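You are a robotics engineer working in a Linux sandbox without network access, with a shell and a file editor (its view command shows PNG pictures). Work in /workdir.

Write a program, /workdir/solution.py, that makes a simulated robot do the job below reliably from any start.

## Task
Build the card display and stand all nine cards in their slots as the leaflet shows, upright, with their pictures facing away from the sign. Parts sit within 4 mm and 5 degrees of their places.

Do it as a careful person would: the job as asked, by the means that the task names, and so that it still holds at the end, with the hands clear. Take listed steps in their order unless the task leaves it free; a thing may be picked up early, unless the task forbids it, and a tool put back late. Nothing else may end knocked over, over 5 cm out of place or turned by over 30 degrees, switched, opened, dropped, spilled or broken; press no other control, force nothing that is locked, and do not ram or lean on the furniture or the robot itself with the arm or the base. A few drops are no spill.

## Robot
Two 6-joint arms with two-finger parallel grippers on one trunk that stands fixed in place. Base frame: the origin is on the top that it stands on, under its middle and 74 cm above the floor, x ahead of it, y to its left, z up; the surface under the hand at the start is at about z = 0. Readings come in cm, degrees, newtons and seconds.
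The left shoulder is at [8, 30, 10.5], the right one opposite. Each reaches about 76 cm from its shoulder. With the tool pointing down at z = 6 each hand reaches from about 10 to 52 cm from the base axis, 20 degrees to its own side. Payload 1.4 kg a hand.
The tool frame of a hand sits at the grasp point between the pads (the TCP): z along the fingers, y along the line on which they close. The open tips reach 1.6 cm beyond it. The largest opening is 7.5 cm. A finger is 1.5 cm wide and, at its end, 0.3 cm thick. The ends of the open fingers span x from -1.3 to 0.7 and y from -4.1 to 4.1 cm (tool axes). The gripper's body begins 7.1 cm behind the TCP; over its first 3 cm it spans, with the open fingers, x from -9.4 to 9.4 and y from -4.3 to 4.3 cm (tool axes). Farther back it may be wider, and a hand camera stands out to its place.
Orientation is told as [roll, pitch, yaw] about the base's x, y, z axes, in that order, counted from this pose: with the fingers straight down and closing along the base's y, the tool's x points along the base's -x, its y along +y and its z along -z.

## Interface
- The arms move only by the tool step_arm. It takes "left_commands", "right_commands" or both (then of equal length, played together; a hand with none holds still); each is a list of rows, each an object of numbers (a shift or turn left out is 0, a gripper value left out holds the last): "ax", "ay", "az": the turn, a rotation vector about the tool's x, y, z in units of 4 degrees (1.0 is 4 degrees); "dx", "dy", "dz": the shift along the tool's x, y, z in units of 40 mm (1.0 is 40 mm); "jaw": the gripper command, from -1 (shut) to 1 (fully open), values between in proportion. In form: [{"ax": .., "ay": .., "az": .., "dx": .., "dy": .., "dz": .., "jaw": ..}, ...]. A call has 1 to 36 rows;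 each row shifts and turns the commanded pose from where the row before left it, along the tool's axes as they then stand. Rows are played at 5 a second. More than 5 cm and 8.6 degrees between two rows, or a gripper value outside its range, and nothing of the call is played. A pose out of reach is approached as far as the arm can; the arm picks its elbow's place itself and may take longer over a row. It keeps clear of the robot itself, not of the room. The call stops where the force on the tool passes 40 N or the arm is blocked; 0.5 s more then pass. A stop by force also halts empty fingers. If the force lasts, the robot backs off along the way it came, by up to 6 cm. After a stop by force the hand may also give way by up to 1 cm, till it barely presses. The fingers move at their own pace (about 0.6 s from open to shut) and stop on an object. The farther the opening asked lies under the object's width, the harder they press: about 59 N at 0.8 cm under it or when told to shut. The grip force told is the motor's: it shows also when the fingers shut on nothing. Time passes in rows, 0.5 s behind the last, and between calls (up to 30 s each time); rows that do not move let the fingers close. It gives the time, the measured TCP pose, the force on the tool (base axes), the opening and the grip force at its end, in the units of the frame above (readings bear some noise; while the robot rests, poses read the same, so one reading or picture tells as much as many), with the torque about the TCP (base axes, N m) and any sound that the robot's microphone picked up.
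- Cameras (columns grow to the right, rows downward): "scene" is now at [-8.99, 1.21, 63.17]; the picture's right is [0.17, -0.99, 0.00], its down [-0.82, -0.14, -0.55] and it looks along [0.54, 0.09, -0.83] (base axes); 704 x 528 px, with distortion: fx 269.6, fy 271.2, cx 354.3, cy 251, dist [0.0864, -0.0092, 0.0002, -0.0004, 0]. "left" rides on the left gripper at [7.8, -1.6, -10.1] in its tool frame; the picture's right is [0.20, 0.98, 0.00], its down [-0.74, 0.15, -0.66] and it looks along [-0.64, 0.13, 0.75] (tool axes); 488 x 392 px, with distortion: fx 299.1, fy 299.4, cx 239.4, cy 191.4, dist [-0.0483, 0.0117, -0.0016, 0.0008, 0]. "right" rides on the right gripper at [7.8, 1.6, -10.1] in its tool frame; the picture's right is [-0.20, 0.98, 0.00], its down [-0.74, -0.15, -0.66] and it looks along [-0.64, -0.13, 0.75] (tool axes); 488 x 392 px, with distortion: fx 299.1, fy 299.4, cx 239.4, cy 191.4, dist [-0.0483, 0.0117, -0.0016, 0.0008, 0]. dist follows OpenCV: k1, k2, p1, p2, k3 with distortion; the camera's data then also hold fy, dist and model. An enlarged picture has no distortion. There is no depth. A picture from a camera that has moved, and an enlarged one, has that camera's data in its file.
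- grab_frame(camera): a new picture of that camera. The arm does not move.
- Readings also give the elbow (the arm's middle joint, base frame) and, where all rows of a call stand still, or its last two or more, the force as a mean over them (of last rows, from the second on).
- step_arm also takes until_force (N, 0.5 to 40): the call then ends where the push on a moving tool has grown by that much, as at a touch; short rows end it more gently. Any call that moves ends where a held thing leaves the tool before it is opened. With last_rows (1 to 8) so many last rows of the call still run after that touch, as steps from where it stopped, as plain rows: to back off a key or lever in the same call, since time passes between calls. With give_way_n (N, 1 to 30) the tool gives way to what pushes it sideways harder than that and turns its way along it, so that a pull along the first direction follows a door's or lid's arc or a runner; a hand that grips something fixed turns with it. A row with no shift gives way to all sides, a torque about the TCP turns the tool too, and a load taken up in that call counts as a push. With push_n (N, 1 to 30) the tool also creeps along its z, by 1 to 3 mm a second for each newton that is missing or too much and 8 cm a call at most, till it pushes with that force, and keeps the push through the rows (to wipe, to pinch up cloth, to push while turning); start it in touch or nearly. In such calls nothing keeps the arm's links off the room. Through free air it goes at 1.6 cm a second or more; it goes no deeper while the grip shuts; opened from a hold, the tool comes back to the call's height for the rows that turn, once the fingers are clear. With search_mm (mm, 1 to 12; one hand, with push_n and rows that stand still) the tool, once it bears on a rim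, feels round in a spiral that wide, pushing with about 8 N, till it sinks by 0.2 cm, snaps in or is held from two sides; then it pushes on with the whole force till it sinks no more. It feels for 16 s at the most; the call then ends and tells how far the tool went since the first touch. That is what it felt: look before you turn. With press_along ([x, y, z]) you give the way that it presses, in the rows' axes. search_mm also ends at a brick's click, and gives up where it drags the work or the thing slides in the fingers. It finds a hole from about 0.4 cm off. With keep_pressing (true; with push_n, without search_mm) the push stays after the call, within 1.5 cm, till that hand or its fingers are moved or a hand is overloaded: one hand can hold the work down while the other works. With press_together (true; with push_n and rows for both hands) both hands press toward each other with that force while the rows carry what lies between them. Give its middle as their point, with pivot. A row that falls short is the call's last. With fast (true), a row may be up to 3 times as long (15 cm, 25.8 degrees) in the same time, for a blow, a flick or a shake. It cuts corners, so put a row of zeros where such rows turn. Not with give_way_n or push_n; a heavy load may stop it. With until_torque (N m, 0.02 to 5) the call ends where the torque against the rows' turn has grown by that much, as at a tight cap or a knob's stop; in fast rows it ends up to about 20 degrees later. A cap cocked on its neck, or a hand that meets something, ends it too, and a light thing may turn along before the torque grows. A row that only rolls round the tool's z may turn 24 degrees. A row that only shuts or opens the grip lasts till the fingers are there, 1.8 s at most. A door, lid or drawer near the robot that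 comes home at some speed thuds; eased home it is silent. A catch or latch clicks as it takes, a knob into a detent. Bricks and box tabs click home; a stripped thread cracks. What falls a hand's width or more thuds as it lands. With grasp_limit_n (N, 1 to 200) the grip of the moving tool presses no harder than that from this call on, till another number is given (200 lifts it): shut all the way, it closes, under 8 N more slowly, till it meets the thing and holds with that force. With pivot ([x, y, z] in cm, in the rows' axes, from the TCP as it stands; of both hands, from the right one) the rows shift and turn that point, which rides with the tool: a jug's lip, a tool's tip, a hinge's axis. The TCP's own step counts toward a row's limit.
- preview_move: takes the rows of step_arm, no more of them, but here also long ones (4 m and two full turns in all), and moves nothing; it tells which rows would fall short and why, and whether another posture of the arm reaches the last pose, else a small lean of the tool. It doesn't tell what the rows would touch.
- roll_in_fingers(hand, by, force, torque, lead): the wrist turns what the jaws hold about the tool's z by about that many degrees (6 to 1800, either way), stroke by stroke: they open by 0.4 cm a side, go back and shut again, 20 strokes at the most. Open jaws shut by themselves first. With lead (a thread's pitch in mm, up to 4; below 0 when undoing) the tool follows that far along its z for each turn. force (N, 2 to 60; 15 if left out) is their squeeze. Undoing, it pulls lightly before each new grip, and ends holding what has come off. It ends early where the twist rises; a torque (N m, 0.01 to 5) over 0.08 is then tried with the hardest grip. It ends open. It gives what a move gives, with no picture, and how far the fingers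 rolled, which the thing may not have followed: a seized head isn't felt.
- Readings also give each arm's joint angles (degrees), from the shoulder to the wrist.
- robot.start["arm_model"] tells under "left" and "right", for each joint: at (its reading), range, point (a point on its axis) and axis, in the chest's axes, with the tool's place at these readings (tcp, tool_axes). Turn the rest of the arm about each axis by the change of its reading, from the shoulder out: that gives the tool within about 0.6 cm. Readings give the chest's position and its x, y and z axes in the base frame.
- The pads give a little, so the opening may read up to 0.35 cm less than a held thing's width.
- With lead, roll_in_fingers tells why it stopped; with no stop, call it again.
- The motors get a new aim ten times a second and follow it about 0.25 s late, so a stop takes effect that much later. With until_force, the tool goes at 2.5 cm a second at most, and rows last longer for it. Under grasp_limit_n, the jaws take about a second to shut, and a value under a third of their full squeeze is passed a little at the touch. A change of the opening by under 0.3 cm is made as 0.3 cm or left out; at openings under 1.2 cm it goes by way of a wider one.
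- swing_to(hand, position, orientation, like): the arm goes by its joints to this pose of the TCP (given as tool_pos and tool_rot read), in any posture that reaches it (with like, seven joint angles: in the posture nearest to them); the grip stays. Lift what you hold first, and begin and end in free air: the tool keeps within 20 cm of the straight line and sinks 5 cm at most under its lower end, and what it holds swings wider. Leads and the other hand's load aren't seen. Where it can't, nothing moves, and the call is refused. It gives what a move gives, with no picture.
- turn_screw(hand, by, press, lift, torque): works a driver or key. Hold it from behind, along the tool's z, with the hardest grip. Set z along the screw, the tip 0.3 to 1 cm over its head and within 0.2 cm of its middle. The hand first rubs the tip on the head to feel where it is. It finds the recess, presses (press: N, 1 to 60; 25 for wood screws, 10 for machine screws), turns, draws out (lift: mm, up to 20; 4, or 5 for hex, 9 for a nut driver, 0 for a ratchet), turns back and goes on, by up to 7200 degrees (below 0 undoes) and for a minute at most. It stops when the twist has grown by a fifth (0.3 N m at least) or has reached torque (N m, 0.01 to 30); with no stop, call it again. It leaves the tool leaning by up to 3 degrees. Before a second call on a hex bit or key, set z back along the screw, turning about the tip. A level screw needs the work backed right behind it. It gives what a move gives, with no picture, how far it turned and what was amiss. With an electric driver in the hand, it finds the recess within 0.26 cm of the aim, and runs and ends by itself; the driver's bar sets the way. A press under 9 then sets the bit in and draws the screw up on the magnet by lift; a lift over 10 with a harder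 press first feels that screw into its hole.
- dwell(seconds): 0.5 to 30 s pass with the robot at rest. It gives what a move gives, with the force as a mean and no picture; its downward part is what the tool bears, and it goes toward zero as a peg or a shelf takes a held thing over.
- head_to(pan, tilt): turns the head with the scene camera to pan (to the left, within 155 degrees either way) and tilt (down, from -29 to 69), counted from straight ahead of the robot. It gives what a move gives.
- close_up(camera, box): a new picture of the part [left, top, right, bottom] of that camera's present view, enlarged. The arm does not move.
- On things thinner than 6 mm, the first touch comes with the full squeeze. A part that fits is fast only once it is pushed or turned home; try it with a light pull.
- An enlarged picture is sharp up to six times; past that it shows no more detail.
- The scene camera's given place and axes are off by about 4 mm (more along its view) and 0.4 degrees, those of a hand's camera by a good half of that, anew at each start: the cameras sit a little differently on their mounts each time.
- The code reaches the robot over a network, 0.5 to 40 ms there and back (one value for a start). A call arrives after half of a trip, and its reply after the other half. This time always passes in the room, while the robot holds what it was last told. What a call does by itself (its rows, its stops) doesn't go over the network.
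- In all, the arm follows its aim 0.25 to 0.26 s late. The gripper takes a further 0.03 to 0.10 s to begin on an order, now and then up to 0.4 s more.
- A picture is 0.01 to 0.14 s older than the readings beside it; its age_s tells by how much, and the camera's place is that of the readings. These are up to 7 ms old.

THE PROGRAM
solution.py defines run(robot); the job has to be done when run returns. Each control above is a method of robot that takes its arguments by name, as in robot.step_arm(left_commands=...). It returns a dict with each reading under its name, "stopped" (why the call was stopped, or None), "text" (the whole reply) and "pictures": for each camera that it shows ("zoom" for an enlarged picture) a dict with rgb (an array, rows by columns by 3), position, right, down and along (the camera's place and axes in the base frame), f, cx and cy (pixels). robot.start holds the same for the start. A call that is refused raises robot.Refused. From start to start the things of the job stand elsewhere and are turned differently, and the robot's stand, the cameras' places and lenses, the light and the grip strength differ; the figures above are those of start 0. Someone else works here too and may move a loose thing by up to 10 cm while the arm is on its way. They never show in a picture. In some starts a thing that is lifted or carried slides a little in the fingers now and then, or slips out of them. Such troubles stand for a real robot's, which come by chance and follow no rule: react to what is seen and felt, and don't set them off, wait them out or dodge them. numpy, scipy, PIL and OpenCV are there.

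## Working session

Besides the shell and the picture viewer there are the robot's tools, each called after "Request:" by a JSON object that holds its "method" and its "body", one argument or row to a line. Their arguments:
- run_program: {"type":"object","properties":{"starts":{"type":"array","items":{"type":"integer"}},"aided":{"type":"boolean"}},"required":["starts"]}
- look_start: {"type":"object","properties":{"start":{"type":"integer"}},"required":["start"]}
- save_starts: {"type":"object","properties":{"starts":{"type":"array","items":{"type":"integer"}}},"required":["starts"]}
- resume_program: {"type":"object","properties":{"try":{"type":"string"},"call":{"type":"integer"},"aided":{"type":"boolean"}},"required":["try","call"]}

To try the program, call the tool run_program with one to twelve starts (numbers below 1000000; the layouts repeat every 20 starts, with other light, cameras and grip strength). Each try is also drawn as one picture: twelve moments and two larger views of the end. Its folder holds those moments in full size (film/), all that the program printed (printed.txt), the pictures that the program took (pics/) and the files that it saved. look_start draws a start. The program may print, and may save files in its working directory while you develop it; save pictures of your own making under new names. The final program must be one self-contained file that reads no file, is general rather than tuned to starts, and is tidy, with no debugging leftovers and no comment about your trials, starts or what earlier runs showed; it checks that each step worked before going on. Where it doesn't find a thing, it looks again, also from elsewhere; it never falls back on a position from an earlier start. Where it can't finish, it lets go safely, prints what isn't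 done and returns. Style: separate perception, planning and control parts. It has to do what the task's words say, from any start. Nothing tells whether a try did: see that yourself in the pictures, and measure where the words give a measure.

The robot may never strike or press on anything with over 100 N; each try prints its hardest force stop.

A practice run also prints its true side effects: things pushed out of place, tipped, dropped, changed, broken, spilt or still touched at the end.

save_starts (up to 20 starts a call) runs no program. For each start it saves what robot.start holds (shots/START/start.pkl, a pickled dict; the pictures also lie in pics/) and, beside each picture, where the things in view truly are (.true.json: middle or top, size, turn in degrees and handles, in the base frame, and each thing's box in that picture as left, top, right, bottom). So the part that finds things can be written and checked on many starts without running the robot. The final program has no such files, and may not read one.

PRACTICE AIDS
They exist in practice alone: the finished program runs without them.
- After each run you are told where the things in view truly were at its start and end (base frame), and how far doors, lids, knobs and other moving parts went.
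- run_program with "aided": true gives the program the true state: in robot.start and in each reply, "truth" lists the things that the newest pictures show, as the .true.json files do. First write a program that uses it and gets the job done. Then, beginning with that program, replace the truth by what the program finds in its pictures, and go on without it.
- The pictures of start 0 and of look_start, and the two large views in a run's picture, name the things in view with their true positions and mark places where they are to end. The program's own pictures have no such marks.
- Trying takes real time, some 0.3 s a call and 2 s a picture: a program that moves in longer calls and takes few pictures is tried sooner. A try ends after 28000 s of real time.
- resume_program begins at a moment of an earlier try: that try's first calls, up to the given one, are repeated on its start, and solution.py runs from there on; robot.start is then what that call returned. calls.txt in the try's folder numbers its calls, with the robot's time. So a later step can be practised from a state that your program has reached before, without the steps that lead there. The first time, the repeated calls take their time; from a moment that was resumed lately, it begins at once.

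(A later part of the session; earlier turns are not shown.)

```bash
cd /workdir; cat src/70_task* src/80_job*
```

```text
# ======================================================================================
# The task
# ======================================================================================

RAISED = np.array([0.0, -15.0, 80.0, 40.0, 90.0, 0.0])       # well above everything on the table
PARKED = RAISED - (25, 0, 0, 0, 0, 0)
TALLEST = 27.0
NUDGED = spread(0, 2.0, 0.9, 0)
SLIPPED = np.array([1.2 * DEG, 7 * DEG, 1.2 * DEG, 0.8, 0.08, 0.8])      # doubts about a held part that does not fit
UNSEEN = np.array([3 * DEG, 1.2 * DEG, 0.6 * DEG, 0.1, 0.06, 0.3])       # how a card may have moved in its slot
EXAMINED = np.array([0.5 * DEG, 1 * DEG, 1.5 * DEG, 0.12, 0.1, 0.15])    # how exactly a placed part is measured
SEEN = 0.5                # this share of its edges shows that a thing is there
SCAN_POINTS = sorted(itertools.product((45, 65, 25), (-12, -42, 18)), key=lambda p: abs(p[0] - 45) + abs(p[1] + 12))


class Bench:
    """The things on the table, and the looking that keeps them known."""

    def __init__(self, robot):
        self.world = world = World(robot.start)
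        self.driver = Driver(robot, world)
        self.left, self.right = world.arms["left"], world.arms["right"]
        self.random = np.random.default_rng(0)
        self.base, self.white_tray, self.green_tray, self.leaflet = self.fixtures = [
            world.add(name, None, np.eye(4), np.zeros(6), shape)
            for name, shape in (("base", base_shape()), ("white tray", white_tray_shape()),
                                ("green tray", green_tray_shape()), ("leaflet", leaflet_shape()))]
        for root in self.fixtures:
            root.known = False
        held, lying = spread(0.5, 0.4, 0.04, 0.02), spread(0.05, 0.5, 0.15, 0.02)
        self.sides = [world.add("side", self.white_tray, pose((*place, TRAY_FLOOR)), held, side_shape())
                      for place in SIDE_HOLDERS]
        self.posts = [world.add("post", self.white_tray, pose((*place, TRAY_FLOOR)), held, post_shape())
                      for place in POST_HOLDERS]
        self.cards = [world.add(paint + " card", self.white_tray, pose((*place, CARD_HOLDER_FLOOR)), held, card_shape(paint))
                      for place, paint in zip(CARD_HOLDERS, PACKED_CARDS)]
        for parts, depth in ((self.sides, HOLDER_TOP - TRAY_FLOOR), (self.posts, POST_HOLDER_TOP - TRAY_FLOOR),
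                             (self.cards, HOLDER_TOP - CARD_HOLDER_FLOOR)):
            for part in parts:
                part.depth = depth
        self.shelves = [world.add("shelf", self.green_tray, pose((0, y, TRAY_FLOOR)), lying, shelf_shape())
                        for y in SHELF_PLACES]
        self.sign = world.add("sign", self.green_tray, pose((0, SIGN_PLACE, TRAY_FLOOR)), lying, sign_shape())
        self.matches = {}       # for each thing, the share of its edges that was found when it was last in view
        self.disturbed = False  # whether a thing in plain view has been missing
        self.blank = world.snapshot()

    def other(self, arm):
        return self.left if arm is self.right else self.right

    def go(self, arm, posture, opening=None):
        """Take the arm to a posture, round everything; the other arm makes way if it has to."""
        self.make_way(arm, posture[None], opening)
        if not self.travel(arm, posture, opening, 150):
            if not self.other(arm).held():
                self.park(self.other(arm))
            if not self.travel(arm, posture, opening, 700):
                raise Trouble(f"the {arm.hand} arm finds no way")

    def travel(self, arm, posture, opening, tries):
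        """Go by a wide way or else, slowly, by a narrow one. Tells whether there was one."""
        for gap, most_tries, speed in ((WIDE_GAP, 60, 1.0), (NARROW_GAP, tries, 0.6)):
            router = Router(Room(self.world, arm), max(arm.opening, opening or 0), gap, self.random)
            way = router.route(arm.joints, posture, most_tries)
            if way is not None:
                if gap<2 or len(way)>4: say('    way',gap,len(way))  # dbg
                self.driver.follow(arm, way[1:], speed * (0.7 if arm.held() else 1.0), opening)
                return True
        return False

    def make_way(self, arm, postures, opening=None):
        alone, together = (Room(self.world, arm, other_arm=both).gaps(postures, opening or arm.opening, arm.load())
                           for both in (False, True))
        if np.any(together < np.minimum(alone, 1.5) - 0.01) and not self.other(arm).held():
            self.park(self.other(arm))

    def park(self, arm):
        if np.abs(arm.joints - PARKED).max() > 3:
            if not self.travel(arm, PARKED, None, 700):
                raise Trouble(f"the {arm.hand} arm finds no way out")
            self.driver.anchor(arm)

    def look(self, arm, box=None):
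        """Take a picture, and fit all that is known to it."""
        view = View(self.world, arm, self.driver.picture(arm, box))
        world, shaky = self.world, [thing for thing in self.world.things() if self.world.shaky(thing)]
        fits = {root: track(world, view, root, [thing for thing in world.family(root) if thing not in shaky],
                            SLIPPED if root.parent else NUDGED)
                for root in world.roots() if root is not self.leaflet}
        for root, fit in fits.items():
            self.matches.update(fit.matches)
            self.disturbed |= fit.total > 100 and fit.overall < 0.3
        for thing in shaky:
            fit = fits[thing.parent].good and best_fit(world, view, thing, [thing.local], np.zeros(6), 0.65)
            if fit:
                fits[thing] = fit
                self.matches.update(fit.matches)
        return view, fits

    def look_from_above(self, arm, point):
        options = viewpoints(Room(self.world, arm), np.r_[point, 2.0], (32, 55), self.random, 40, TALLEST)
        if not len(options):
            return None
        back = unit((arm.true_tool(options) @ arm.camera.local)[:, :3, 3] - np.r_[point, 2.0])
        self.go(arm, options[np.argmax(back[:, 2] - 0.002 * np.linalg.norm((options - arm.joints) * LEVERS, axis=1)
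                                       + self.random.uniform(0, 0.15, len(options)))])
        return self.look(arm)[0]

    def survey(self):
        """Raise the arms, forget all, and find the base, the trays and the leaflet from high above."""
        for arm in self.world.arms.values():
            self.go(arm, RAISED)
            self.driver.anchor(arm)
        self.world.restore(self.blank)
        self.disturbed = False
        for root in self.fixtures:
            root.known = False
        for arm in (self.right, self.left, self.right):
            for point in SCAN_POINTS:
                view = self.look_from_above(arm, point)
                for root in self.fixtures:
                    if view and not root.known and (root is self.base or self.base.known):
                        locate(self.world, view, root)
                if all(root.known for root in self.fixtures):
                    return
            self.park(arm)
        raise Trouble("not found: " + ", ".join(root.name for root in self.fixtures if not root.known))

    def look_for(self, arm, point, matter, distances, things=None, ceiling=0.0):
        """Go where a picture tells most about what matters, and take it."""
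        options = viewpoints(Room(self.world, arm), point, distances, self.random, 14, ceiling)
        gains = [gain_of_view(self.world, arm, option, things or self.world.things(), matter)
                 - 0.002 * np.linalg.norm((option - arm.joints) * LEVERS) for option in options]
        if gains:
            self.go(arm, options[np.argmax(gains)])
            return self.look(arm)[0]
        return None

    def calibrate(self, arm, thing, ceiling):
        """Take the picture of a thing that tells most about the errors of the arm's readings."""
        every = np.eye(len(self.world.covariance))
        matter = np.vstack([every[arm.zeros.unknowns] / 0.05,
                            every[arm.mount.unknowns] / spread(0.03, 0.03, 0.03, 0.03)[:, None],
                            every[arm.camera.unknowns] / spread(0.03, 0.03, 0.02, 0.02)[:, None]])
        self.look_for(arm, thing.pose()[:3, 3], matter, (18, 50), ceiling=ceiling)

    def measure(self, matter, things, details, observers, most=4, fresh=False):
        """Take pictures until the errors that matter (a function that gives their rows) are each known to within one.

        The details are sets of points that are worth enlarging. Only the observers may move for a better view;
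        for a fresh look they must.
        """
        used = set()
        for _ in range(most):
            rows = matter()
            say('    doubt %.2f'%self.world.doubt_of(rows))  # dbg
            if self.world.doubt_of(rows) < 1 and not fresh:
                return True
            stands = [(arm, arm.joints, 0.0) for arm in self.world.arms.values() if not fresh]
            for arm in observers:
                stands += [(arm, posture, 0.25 + 0.002 * np.linalg.norm((posture - arm.joints) * LEVERS)) for posture in
                           viewpoints(Room(self.world, arm), np.vstack(details).mean(0), (16, 42), self.random, 8)]
            options = [(gain_of_view(self.world, arm, posture, things, rows, points) - cost, arm, posture, number)
                       for arm, posture, cost in stands for number, points in enumerate(details)
                       if (arm, number) not in used or cost]
            gain, arm, posture, number = max(options, key=lambda option: option[0], default=(0, None, None, 0))
            if arm is None or (gain < 0.08 and not fresh):
                break
            fresh = False
            if np.abs(posture - arm.joints).max() > 0.1:
                self.go(arm, posture)
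                used = {each for each in used if each[0] is not arm}
            used.add((arm, number))
            self.look(arm, Sight(arm, details[number]).box)
        return self.world.doubt_of(matter()) < 1

    def free_arms(self, point):
        """The arms that hold nothing, the nearer first."""
        return sorted((arm for arm in self.world.arms.values() if not arm.held()),
                      key=lambda arm: np.linalg.norm(arm.chain.foot - point))

    def look_at(self, thing, distances):
        """Take a picture that tells well where a thing is."""
        middle = transform(thing.pose(), thing.shape.skin).mean(0)
        rows = np.eye(len(self.world.covariance))[thing.unknowns] / spread(0.2, 0.2, 0.03, 0.03)[:, None]
        self.matches.pop(thing, None)
        for arm in self.free_arms(middle):
            view = self.look_for(arm, middle, rows, distances, [thing], 8.0)
            if view:
                return view
        return None

    def confirm(self, thing, guesses=(), deviations=NUDGED):
        """Make sure by a new picture that a thing is where it is thought to be, or at a guess, or else find it."""
        for _ in range(2):
            view = self.look_at(thing, (22, 50))
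            if view and (len(guesses) or self.matches.get(thing, 0) < SEEN):
                fit = best_fit(self.world, view, thing, [thing.local, *guesses], deviations)
                self.matches[thing] = fit.matches.get(thing, 0) if fit else 0
            if self.matches.get(thing, 0) > SEEN:
                return
        self.find(thing)

    def study(self, part):
        """Measure a part that has been found anew, and tell by its details which way round it is."""
        merits = np.zeros(len(part.shape.twins))
        for _ in range(3):
            view = self.look_at(part, (18, 38))
            merits += twin_merits(self.world, view, part) if view else 0
            say('  study',part.name,merits)  # dbg
        if merits.argmax():
            self.world.relabel(part, part.shape.twins[merits.argmax()])
            self.look_at(part, (18, 38))

    def find(self, thing):
        """Search for a thing that is not where it was, and for what it stood on."""
        last, root = thing.pose()[:3, 3], thing.lineage()[-1]
        self.matches.pop(thing, None)
        for point in [last[:2]] * 3 + SCAN_POINTS:
            for arm in self.free_arms(np.r_[point, 0]):
                view = self.look_from_above(arm, point)
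                if view and root in self.fixtures and self.matches.get(root, 0) < SEEN:
                    fit = locate(self.world, view, root)
                    self.matches.update(fit.matches if fit else {})
                if self.matches.get(thing, 0) > SEEN:
                    return
                if view and thing not in self.fixtures and locate_part(self.world, view, thing, point):
                    self.study(thing)
                    say('found',thing.name,thing.pose()[:3,3],thing.pose()[2,:3],thing.depth,'was',last,self.matches.get(thing))  # dbg
                    if self.matches.get(thing, 0) > SEEN:
                        return
        raise Trouble(f"the {thing.name} is not to be found")

    def examine(self, parts):
        """Measure afresh how these parts stand on the base."""
        middles = [part.pose() @ pose(part.shape.middle) for part in parts]
        for part in parts:
            self.world.loosen(part, UNSEEN * (1 if part in self.cards else 0.4))
            self.matches.pop(part, None)

        def errors():
            return np.vstack([self.world.errors(part, self.base, middle, EXAMINED) for part, middle in zip(parts, middles)])

        points = np.vstack([transform(part.pose(), part.shape.skin) for part in parts])
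        for _ in range(2):
            self.measure(errors, self.world.family(self.base), [points], self.free_arms(points.mean(0)), fresh=True)
            if all(self.matches.get(part, 0) > SEEN for part in parts):
                return
        for part in parts:
            if self.matches.get(part, 0) < SEEN:
                self.confirm(part, [part.local], 2 * UNSEEN)


MOST_SHIFT, MOST_TURN = 0.4, 5 * DEG      # how well a part has to sit
LOOKS_LOWER = 0.1     # a seated part is measured this much too low
AWKWARD = -3.2        # the merit of a way below which a shelf is first raked closer


class Job:
    """The leaflet's steps."""

    def __init__(self, bench):
        self.bench, self.world, self.driver, self.hands = bench, bench.world, bench.driver, Hands(bench)
        self.planner = TransferPlanner(bench.world, bench.random)
        self.steps = leaflet_steps()
        self.places = [place for step in self.steps for place in step]

    def get_to_know(self):
        """Find the things and learn the arms' errors. If something is moved meanwhile, nothing learnt is trusted."""
        bench = self.bench
        base, white, green, _ = bench.fixtures
        bench.survey()
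        for arm, things in ((bench.right, (base, green, base, white, base, green, base, base)),
                            (bench.left, (base, base, white, base, green, white, base, base))):
            for count, thing in enumerate(things):
                bench.calibrate(arm, thing, (TALLEST, 22, 14, 8)[min(count, 3)])
                if bench.disturbed:
                    raise Trouble("things do not stay where they are")
            bench.park(arm)

    def set_base(self):
        """Slide the base to where the right arm reaches all of its places."""
        bench = self.bench
        for _ in range(10):
            way, gain = base_way(self.world, bench.base, bench.right, bench.random)
            say('base at',flat_row(way[0])/[1,1,DEG],'to',flat_row(way[-1])/[1,1,DEG],gain)  # dbg
            if gain < 1.2:
                return
            self.hands.slide_base(*wall_stroke(self.world, bench.base, way))
            for thing in bench.fixtures[:3]:
                if self.world.doubt_of(np.eye(len(self.world.covariance))[thing.unknowns][3:]) > 0.2:
                    bench.confirm(thing)

    def spare_parts(self, place):
        """The parts that may go in a place: the one that has been handled, or else the nearest."""
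        used = [other.part for other in self.places]
        parts = [thing for thing in self.world.frames if thing.name == place.kind and thing not in used]
        parts.sort(key=lambda part: np.linalg.norm(part.pose()[:3, 3] - self.bench.right.chain.foot))
        held = [part for part in parts if part.parent in self.world.tools()]
        return held or [part for part in parts if part.homes][:1] or parts[:1 if place.kind == "shelf" else 2]

    def plan(self, place):
        """The merit of the best way to fill a place, the legs of that way, and the part to use."""
        goal = aim_for(place, self.bench.base)
        options = [(*self.planner.plan(part, goal, place.depth), part) for part in self.spare_parts(place)]
        for m,l,p in options: say('plan',place.name,'%.2f'%m,[(l.arm.hand,l.grip[:3,3],l.grip[:3,2]) for l in l or []])  # dbg
        return max(options, key=lambda option: option[0])

    def fill(self, place):
        merit, legs, part = self.plan(place)
        for _ in range(3):
            if place.kind == "shelf" and merit < AWKWARD and part.parent is None:
                way, lies = rake_stroke(self.world, self.bench.right, part, self.bench.random)
                if way is not None:
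                    self.hands.rake(self.bench.right, part, way, lies)
                    merit, legs, part = self.plan(place)
        if not legs:
            raise Trouble(f"there is no way to bring the {place.name}")
        leg = legs[0]
        try:
            if not leg.arm.held():
                self.hands.take(part, leg)
            for giver, leg in zip(legs, legs[1:]):
                self.hands.hand_over(giver.arm, leg)
            self.hands.put_in(leg.arm, place)
        except Trouble as trouble:
            if not isinstance(trouble, Astray):
                self.planner.failures.append((part, leg))
            raise

    def offset(self, place):
        """How a part's middle stands to where it belongs. No part sits too low; it only looks so."""
        middle = pose(place.part.shape.middle)
        off = inverse(self.bench.base.pose() @ place.local @ middle) @ place.part.pose() @ middle
        off[2, 3] = max(off[2, 3] + LOOKS_LOWER, 0.0)
        return off

    def fault(self, place):
        """How far a part is from its place, as a share of what the task allows."""
        off = self.offset(place)
        say('  sits',place.name,'%.2f'%self.bench.matches.get(place.part,0),off[:3,3],turn_of(off)/DEG)  # dbg
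        return max(np.linalg.norm(off[:3, 3]) / MOST_SHIFT, np.arccos(min(off[2, 2], 1)) / MOST_TURN)

    def only_leans(self, place):
        """Whether a card is well down in its slot, and would be right if it stood upright."""
        off = self.offset(place)
        return (place.part in self.bench.cards and np.hypot(off[0, 3], off[2, 3]) < 0.7 * MOST_SHIFT
                and abs(off[0, 2]) < 0.6 * MOST_TURN and abs(off[1, 3]) < 0.9)

    def mend(self, place):
        """Push a card upright, or seat a part anew. If that does not work, the place is open again."""
        part, seat, leg = place.part, aim_for(place, self.bench.base), None
        try:
            if self.only_leans(place):
                leg = self.planner.best_leg(part, push_stroke(part, seat), place.depth, pushing)
                say('straighten',place.name,leg and (leg.arm.hand,leg.grip[:3,3],leg.grip[:3,2]))  # dbg
                if leg:
                    self.hands.straighten(part, leg, place)
                    return
            if self.fault(place) > 3:
                place.part = None
                return
            off = inverse(seat) @ part.pose()
            for share in (0.55, 0.2):
                where = seat @ pose(off[:3, 3], turn_of(off) * (share, 1, 1))
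                leg = self.planner.best_leg(part, [where], place.depth)
                say('reseat',place.name,leg and (leg.arm.hand,leg.grip[:3,3],leg.grip[:3,2]))  # dbg
                if leg:
                    self.hands.reseat(part, leg, place, where)
                    return
        except Trouble as trouble:
            self.planner.failures.append((part, leg))
            self.recover(trouble)

    def complete(self, step, may_lean=False):
        """Fill a step's places until a fresh look shows that its parts sit well. Tells whether any had to be mended."""
        for attempt in range(6):
            for place in sorted(step, key=lambda place: -place.local[0, 3]):
                if not place.part:
                    self.persist(self.fill, place)
            self.persist(self.bench.examine, [place.part for place in step])
            faulty = [place for place in step
                      if self.fault(place) > 0.78 + 0.04 * attempt and not (may_lean and self.only_leans(place))]
            if not faulty or attempt == 5:
                return attempt > 0
            for place in faulty:
                self.mend(place)

    def recover(self, trouble):
        say('TROUBLE',type(trouble).__name__,trouble)  # dbg
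        arms = self.world.arms.values()
        astray = isinstance(trouble, Astray) and trouble.thing.parent not in self.world.tools()
        for arm in arms:
            self.driver.anchor(arm)
        for arm in arms:
            self.hands.check_grip(arm)
        if astray:
            self.bench.confirm(trouble.thing)

    def persist(self, action, *arguments):
        """Do a step, and deal with what goes wrong, until it has worked."""
        for _ in range(5):
            try:
                return action(*arguments)
            except Trouble as trouble:
                self.recover(trouble)
        return action(*arguments)

    def do(self):
        bench = self.bench
        if not bench.base.known:
            self.persist(self.get_to_know)
        if not any(place.part for place in self.places):
            self.persist(self.set_base)
        for part in bench.shelves + [bench.sign]:
            if part.parent is bench.green_tray:
                self.world.detach(part)
        for step in self.steps:
            if not all(place.part for place in step):
                self.complete(step, may_lean=True)
        for _ in range(4):
            if not any([self.complete(row) for row in self.steps[-3:]]):
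                break

    def finish(self):
        """Lay down whatever is still held, and take the hands clear."""
        for arm in self.world.arms.values():
            try:
                if arm.held():
                    self.hands.put_down(arm)
                self.bench.park(arm)
            except Trouble as trouble:
                print(f"The {arm.hand} arm stays where it is: {trouble}.")

    def undone(self):
        return [place.name for place in self.places if not place.part or self.fault(place) > 1]


def run(robot):
    job = Job(Bench(robot))
    try:
        job.do()
    except Trouble as trouble:
        print(f"Giving up: {trouble}.")
    job.finish()
    undone = job.undone()
    print(f"Not done: {', '.join(undone)}." if undone else "The display is built and all nine cards stand in it.")
```

```bash
cd /workdir; cat src/75_hands*
```

```text
IN_HAND = np.array([0.7 * DEG, 2.0 * DEG, 0.7 * DEG, 0.25, 0.04, 0.25])      # doubts about a held part, in the tool's axes
SLIDING = np.array([0, 3.5 * DEG, 0, 0.4, 0, 0.4])                           # how it may slide between the pads
GRIP_LEEWAY = np.array([1.5 * DEG, 2 * DEG, 1.5 * DEG, 0.25, 0.15, 0.25])
WALL_LEEWAY = np.array([2 * DEG, 2 * DEG, 1.5 * DEG, 0.4, 0.08, 0.2])
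SEATED = spread(1.0, 0.4, 0.06, 0.25)                                         # doubts about a part in its place
PUSH_DOWN = np.r_[0, 0, 0, -Z]
SOFT_GRIP, FULL_GRIP = 2, 200
PUSH_OPENING, PAST_UPRIGHT = 1.0, 0.12      # a card that is pushed this far past its slot's middle stays up
PUSH_POINTS = np.outer((-0.4, 1.5), Z)      # from where to where along the tool a finger meets the card
GIVE = 25.0         # a pressing arm bends by a cm for so many newtons without its readings showing it


def around(point, size):
    return point + size * np.array(list(itertools.product((-1, 1), repeat=3)))


def grips_something(arm, width):
    """Whether the shut fingers are as far apart as a thing of this width leaves them."""
    return max(width - 0.45, 0.07) < arm.opening < width + 0.25


class Hands:
    """Taking, handing over and putting in; each is checked, and raises Trouble if it did not work."""

    def __init__(self, bench):
        self.bench, self.world, self.driver = bench, bench.world, bench.driver

    def station(self, part, leg, where, depth):
        return Station(Room(self.world, leg.arm, [part], other_arm=False), part.shape, where, depth, leg.grips())

    def line_to(self, arm, tool, step=0.5):
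        """Postures on the straight line from where the tool is to this pose."""
        goal = arm.solve(tool)
        start = arm.true_tool(arm.joints)
        shares = np.linspace(0, 1, 2 + int(np.linalg.norm(tool[:3, 3] - start[:3, 3]) / step))[1:, None]
        postures = arm.solve(pose(start[:3, 3] + shares * (tool - start)[:3, 3], shares * turn_of(tool @ inverse(start)))
                             @ shifted(start, -start[:3, 3]))
        if not arm.slack(postures).min() > 0:
            raise Trouble(f"the {arm.hand} arm cannot reach")
        return np.vstack([postures, goal])

    def approach(self, arm, thing, grip, way_out, opening, leeway, pause=0.0):
        """Bring the open fingers round a thing: look from a little way off, then go in straight."""
        bench, planned = self.bench, thing.pose() @ grip
        way = straight_way(Room(self.world, arm, other_arm=False), planned, way_out, 4, 9, opening)
        bench.make_way(arm, way, opening)
        bench.go(arm, way[-1], opening)
        watched = bench.base if thing.parent is bench.base else thing
        bench.matches.pop(watched, None)
        bench.look(arm)
        if bench.matches.get(watched, 1) < SEEN and thing.parent is not bench.other(arm).tool:
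            raise Astray(watched)
        observers = [each for each in [bench.other(arm)] if not each.held()]
        bench.measure(lambda: self.world.errors(thing, arm.tool, planned, 0.6 * leeway), self.world.family(thing),
                      [around(planned[:3, 3], 5)], observers, 2)
        tool = thing.pose() @ grip
        say('  approach',arm.hand,thing.name,'way',len(way),'moved',(inverse(planned)@tool)[:3,3],'match',bench.matches.get(thing))  # dbg
        if np.linalg.norm((tool - planned)[:3, 3]) > 2.0:
            raise Trouble(f"the {thing.name} has moved")
        self.driver.glide(arm, self.line_to(arm, shifted(tool, (len(way) - 1) * 0.45 * way_out), 1.0))
        self.driver.glide(arm, self.line_to(arm, shifted(tool, pause * way_out), 0.6))
        if np.linalg.norm(arm.tool.pose()[:3, 3] - tool[:3, 3] - pause * way_out) > 1.0:
            self.withdraw(arm, way_out)
            raise Trouble(f"something is in the way at the {thing.name}")
        self.driver.settle(arm, shifted(tool, pause * way_out), shifted(tool, pause * way_out), leeway, 6)
        return tool

    def withdraw(self, arm, way_out, least=4.0, most=8.0):
        room = Room(self.world, arm)
        way = straight_way(room, arm.true_tool(arm.joints), way_out, least, most, arm.opening, arm.load())
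        self.driver.glide(arm, way)

    def close(self, arm, width):
        self.driver.set_fingers(arm, 0.0, grasp_limit_n=FULL_GRIP)
        say('  closed',arm.opening,'of',width)  # dbg
        return grips_something(arm, width)

    def relax(self, arm):
        """Stop pressing, so that nothing springs when the fingers open."""
        self.driver.play(arm, [arm.joints + self.driver.lead(arm, arm.joints)] * 2)

    def grasp(self, part, leg, tool, way_out):
        """Close the fingers on a part. The pads bring it into their plane; within that it stays as it was."""
        arm = leg.arm
        tool = self.approach(arm, part, inverse(part.pose()) @ tool, way_out, finger_opening(leg.width), GRIP_LEEWAY)
        off = inverse(arm.tool.pose()) @ tool
        if not self.close(arm, leg.width):
            self.driver.set_fingers(arm, finger_opening(leg.width))
            self.withdraw(arm, way_out)
            raise Astray(part)
        self.world.attach(part, arm.tool, pose(off[:3, 3] * (1, 0, 1), turn_of(off) * Y) @ inverse(leg.grip), np.zeros(6))
        self.world.loosen(part, IN_HAND, inverse(part.local))
        part.width = leg.width

    def sees_held(self, arm, least_looseness):
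        """Look how the held part sits in the fingers. Tells whether it was seen there."""
        part, bench = arm.held(), self.bench
        if not grips_something(arm, part.width):
            raise Astray(part)
        for looseness in (least_looseness, 2.5 * least_looseness):
            self.world.loosen(part, looseness * SLIDING, inverse(part.local))
            bench.matches.pop(part, None)
            before = part.local  # dbg
            bench.look(arm)
            say('  in hand',part.name,bench.matches.get(part),(part.local@inverse(before))[:3,3],turn_of(part.local@inverse(before))/DEG)  # dbg
            if bench.matches.get(part, 1) > SEEN:
                return True
        return False

    def inspect(self, arm):
        if not self.sees_held(arm, 1.0):
            raise Astray(arm.held())

    def take(self, part, leg):
        arm, depth = leg.arm, part.depth
        station = self.station(part, leg, part.pose(), depth)
        part.homes.append((part.pose(), depth))
        self.grasp(part, leg, station.tools[0], station.exits[0])
        self.withdraw(arm, Z, depth + MOUTH_GAP, 8.0)
        self.inspect(arm)

    def check_grip(self, arm):
        """If the held part has slipped out of the fingers, search for it."""
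        part = arm.held()
        if part and not self.close(arm, part.width):
            self.world.detach(part)
            part.known = False
            self.withdraw(arm, Z, 0.0, 6.0)
            self.bench.find(part)

    def put_down(self, arm):
        """Lay the held part on a free spot of the table."""
        part, posture = arm.held(), resting_posture(Room(self.world, arm), self.bench.random)
        if posture is None:
            raise Trouble(f"there is no room to put down the {part.name}")
        self.bench.go(arm, posture)
        self.lower(arm, 0.5, 1.0)
        self.world.detach(part)
        self.driver.set_fingers(arm, finger_opening(part.width))
        self.withdraw(arm, -arm.tool.pose()[:3, 2])

    def hand_over(self, giver, leg):
        part, taker, bench = giver.held(), leg.arm, self.bench
        width = part.width
        bench.go(giver, giver.solve(leg.meeting @ inverse(part.local)))
        self.inspect(giver)
        tool = part.pose() @ leg.grip
        self.grasp(part, leg, tool, -tool[:3, 2])
        self.driver.set_fingers(giver, finger_opening(width))
        self.withdraw(giver, -giver.tool.pose()[:3, 2], 5.0, 9.0)
        self.inspect(taker)
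        bench.park(giver)

    def put_in(self, arm, place):
        """Line the held part up over its place, lower it in, press it home and let go."""
        part, bench = arm.held(), self.bench
        goal = aim_for(place, bench.base)
        station = self.station(part, Leg.of(arm), goal, place.depth)
        if not np.isfinite(station.merits[0]):
            raise Trouble(f"the {place.name} cannot be reached with this grip")
        self.world.relabel(part, inverse(station.tools[0] @ part.local) @ goal)
        part.homes.append((goal, place.depth))
        over = place.depth + MOUTH_GAP
        way = straight_way(Room(self.world, arm, other_arm=False), self.tool_over(arm, place, over), Z, 0, 3,
                           part.width, arm.load())
        bench.make_way(arm, way)
        bench.go(arm, way[-1])
        bench.matches.pop(bench.base, None)
        self.inspect(arm)
        if bench.matches.get(bench.base, 1) < SEEN:
            bench.confirm(bench.base)
        try:
            self.feel_in(arm, place)
        except Trouble:
            self.withdraw(arm, Z, place.depth + 1, place.depth + 4)
            raise
        self.let_go(arm, place, station.exits[0])

    def let_go(self, arm, place, way_out):
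        """Leave the held part in its place. The grip is eased and opens by stages, so that the part gets no flick."""
        part, base = arm.held(), self.bench.base
        self.driver.set_fingers(arm, 0.0, grasp_limit_n=SOFT_GRIP)
        say('  let go',*off_of(self,part,place))  # dbg
        place.part, part.depth = part, place.depth
        self.world.attach(part, base, inverse(base.pose()) @ aim_for(place, base), SEATED)
        for opening in (part.width + 0.2, part.width + 0.5, finger_opening(part.width)):
            self.driver.set_fingers(arm, opening)
        self.withdraw(arm, way_out)

    def reseat(self, part, leg, place, where):
        """Grip a part that sits badly in its place, as if it stood at this pose; press it home and let go."""
        arm = leg.arm
        station = self.station(part, leg, where, place.depth)
        self.grasp(part, leg, station.tools[0], station.exits[0])
        self.world.relabel(part, inverse(station.tools[0] @ inverse(leg.grip)) @ where)
        place.part = None
        if self.press_home(arm, place):
            return self.let_go(arm, place, station.exits[0])
        self.withdraw(arm, Z, place.depth + 1, place.depth + 4)

    def straighten(self, card, leg, place):
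        """Push the top of a leaning card with one finger, slowly, until the card stands upright on its own edge."""
        arm, driver, seat = leg.arm, self.driver, aim_for(place, self.bench.base)
        start, end = push_stroke(card, seat)
        way_in, way_out = (self.station(card, leg, where, place.depth).exits[0] for where in (start, end))
        self.approach(arm, card, inverse(card.pose()) @ start @ leg.grip, way_in, finger_opening(leg.width), GRIP_LEEWAY)
        driver.set_fingers(arm, PUSH_OPENING, grasp_limit_n=SOFT_GRIP)
        seat, way = aim_for(place, self.bench.base), -np.sign((inverse(seat) @ start)[1, 3]) * Y
        goal = PAST_UPRIGHT + (arm.opening - CARD_THICKNESS) / 2
        aim = goal - 0.3 - (transform(leg.grip, PUSH_POINTS) @ way).max()
        driver.glide(arm, self.line_to(arm, seat @ pose(aim * way) @ leg.grip, 0.15))
        for _ in range(8):
            left = goal - (transform(inverse(seat) @ arm.tool.pose(), PUSH_POINTS) @ way).max()
            say('   push',way[1],'left %.2f aim %.2f z %.2f'%(left,aim-goal,(inverse(seat)@arm.tool.pose()@inverse(leg.grip))[2,3]),arm.opening)  # dbg
            if left < 0:
                break
            aim += np.clip(left + 0.04, 0.08, 0.15)
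            driver.glide(arm, arm.solve(seat @ pose(aim * way) @ leg.grip)[None])
        self.world.attach(card, self.bench.base, inverse(self.bench.base.pose()) @ seat, SEATED)
        driver.set_fingers(arm, PUSH_OPENING + 0.6)
        driver.glide(arm, self.line_to(arm, seat @ pose(0.15 * way) @ leg.grip, 0.15))
        driver.set_fingers(arm, finger_opening(leg.width))
        self.withdraw(arm, way_out)

    def tool_over(self, arm, place, height, aside=np.zeros(3)):
        return aim_for(place, self.bench.base) @ flat_poses(aside, height) @ inverse(arm.held().local)

    def aside(self, arm, place, read):
        """The held part's x, y and yaw from its place when the tool's pose reads so."""
        return flat_row(inverse(aim_for(place, self.bench.base)) @ arm.true_tool(arm.posture(read)) @ arm.held().local)

    def heights(self, part, place):
        """How far each end of a part is above its seat."""
        return transform(inverse(aim_for(place, self.bench.base)) @ part.pose(), place.ends)[:, 2]

    def measure_against(self, arm, place, tolerances, fresh=False):
        """Look until it is known to within these tolerances how the held part stands to its place."""
        part, bench = arm.held(), self.bench
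        mouth = aim_for(place, bench.base) @ pose(place.depth * Z)
        supports = [support.part if support else bench.base for support in place.supports]

        def errors():
            return np.vstack([self.world.errors(part, bench.base, mouth, tolerances)[:3]]
                             + [self.world.errors(part, support, mouth @ pose(end), tolerances)[3:] / np.sqrt(2)
                                for end, support in zip(place.ends, supports)])

        ends = transform(mouth, place.ends)
        details = [np.vstack([around(end, 2.5) for end in ends] + [around(mouth[:3, 3] + 5 * Z, 2.5)])]
        details += [around(end, 3.0) for end in ends if np.linalg.norm(place.ends[0]) > 5]
        bench.measure(errors, [part] + self.world.family(bench.base), details, [bench.other(arm)], fresh=fresh)

    def feel_in(self, arm, place):
        """Set the part down on its mouth, here and there, until it goes in."""
        over, misses, drift = place.depth + MOUTH_GAP, [], np.zeros(3)
        for attempt in range(12):
            self.driver.glide(arm, self.line_to(arm, self.tool_over(arm, place, over), 0.4))
            if attempt % 3 == 0:
                if attempt:
                    self.sees_held(arm, 0.5)
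                    self.world.loosen(self.bench.base, 0.1 * NUDGED)
                self.measure_against(arm, place, 0.3 * place.tolerances, fresh=attempt > 0)
            aim = next_aim([self.aside(arm, place, read)[:2] for read in misses], place.tolerances[3:5])
            mouth = aim_for(place, self.bench.base) @ pose(place.depth * Z)
            settled = self.driver.settle(arm, self.tool_over(arm, place, over, np.r_[aim, 0] - drift), mouth, 0.45 * place.tolerances)
            start = self.aside(arm, place, arm.read)
            say('  lined up',place.name,attempt,settled,'aim',aim,*off_of(self,arm.held(),place))  # dbg
            if not self.sink(arm, place, 4.0):
                drift += (self.aside(arm, place, arm.read) - start - drift) / min(attempt + 1.3, 2.5)
                misses.append(arm.read)
            elif self.press_home(arm, place):
                return
            self.relax(arm)
        raise Trouble(f"the {place.name} does not go in")

    def lower(self, arm, way, force):
        """Straight down by this much, and then press with this force."""
        tools = shifted(arm.true_tool(arm.joints), np.outer(np.linspace(0, way, 2 + int(way / 0.2))[1:], -Z))
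        postures = arm.solve(tools)
        self.driver.glide(arm, np.vstack([postures, postures[-1:]]), force * PUSH_DOWN)

    def sink(self, arm, place, force):
        """Lower the part bit by bit while it follows, pressing with this force at most. Tells whether it has entered."""
        part, way, push = arm.held(), MOUTH_GAP + 0.15, 0.0
        for _ in range(14):
            before = self.heights(part, place).mean()
            self.lower(arm, way, push)
            height = self.heights(part, place).mean()
            say('   sink',push,*off_of(self,part,place),self.heights(part,place))  # dbg
            if before - height > 0.15 + push / GIVE:
                way, push = np.clip(height + 0.2, 0.3, 0.6), 0.0
            elif not push:
                way, push = 0.1, force
            else:
                break
        return self.heights(part, place).max() < place.depth - place.grab

    def press_home(self, arm, place):
        """Press the part down, ever harder until a picture shows that it is home or that it has missed its place."""
        part = arm.held()
        for force in (0.0, 10.0, 18.0):
            if force:
                self.sink(arm, place, force)
            self.relax(arm)
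            self.world.loosen(self.bench.base, 0.05 * NUDGED)
            self.sees_held(arm, 0.3)
            self.measure_against(arm, place, np.array([1, 1, 1, 1, 1, 0.12]))
            heights = self.heights(part, place)
            say('   seen',*off_of(self,part,place),heights)  # dbg
            if heights.min() < 0.18 and heights.mean() < 0.27:
                return True
            if heights.max() > place.depth - 0.3:
                break
        return False

    def rake(self, arm, part, way, lies):
        """Swing a shelf closer with the fingertips behind it, and see where it has gone."""
        start = part.local  # dbg
        tool = self.approach(arm, part, inverse(part.pose()) @ way[0], Z, 0.0, GRIP_LEEWAY)
        way = tool @ inverse(way[0]) @ way
        self.driver.glide(arm, arm.solve(np.concatenate([way, way[-3:-2]])), PUSH_DOWN)
        self.withdraw(arm, Z, 3.0)
        part.local = lies[-1]
        self.bench.confirm(part, lies[:-3:5], spread(0, 3.0, 0.8, 0))
        say('  raked',flat_row(start)/[1,1,DEG],flat_row(part.local)/[1,1,DEG],flat_row(lies[-1])/[1,1,DEG])  # dbg

    def slide_base(self, arm, grip, way):
        """Pinch a wall of the base and drag it along the way, pressing as hard as its friction asks."""
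        base, driver = self.bench.base, self.driver
        tool = self.approach(arm, base, grip, Z, WALL_OPENING, WALL_LEEWAY, WALL_DEPTH + 0.4)
        self.lower(arm, WALL_DEPTH + 0.4, 0.0)
        say('  wall',(inverse(tool)@arm.tool.pose())[:3,3])  # dbg
        if (arm.tool.pose() - tool)[2, 3] < 0.4 and self.close(arm, WALL_WIDTH):
            grip = inverse(base.pose()) @ arm.tool.pose()
            self.bench.make_way(arm, arm.solve(way @ grip), WALL_OPENING)
            driver.drag(arm, np.concatenate([way, way[-1:]]) @ grip, inverse(grip))
            self.relax(arm)
            self.relax(arm)
            base.local = flat_poses(flat_row(arm.tool.pose() @ inverse(grip)))
            self.world.doubt(base, spread(0.03, 3.0, 0.7, 0.03))
            for tray in self.bench.fixtures[1:3]:
                if footprint_gaps(way, base.shape, [tray]).min() < 2.0:
                    self.world.loosen(tray, spread(0, 1.5, 0.5, 0))
        driver.set_fingers(arm, WALL_OPENING)
        self.withdraw(arm, Z)
```

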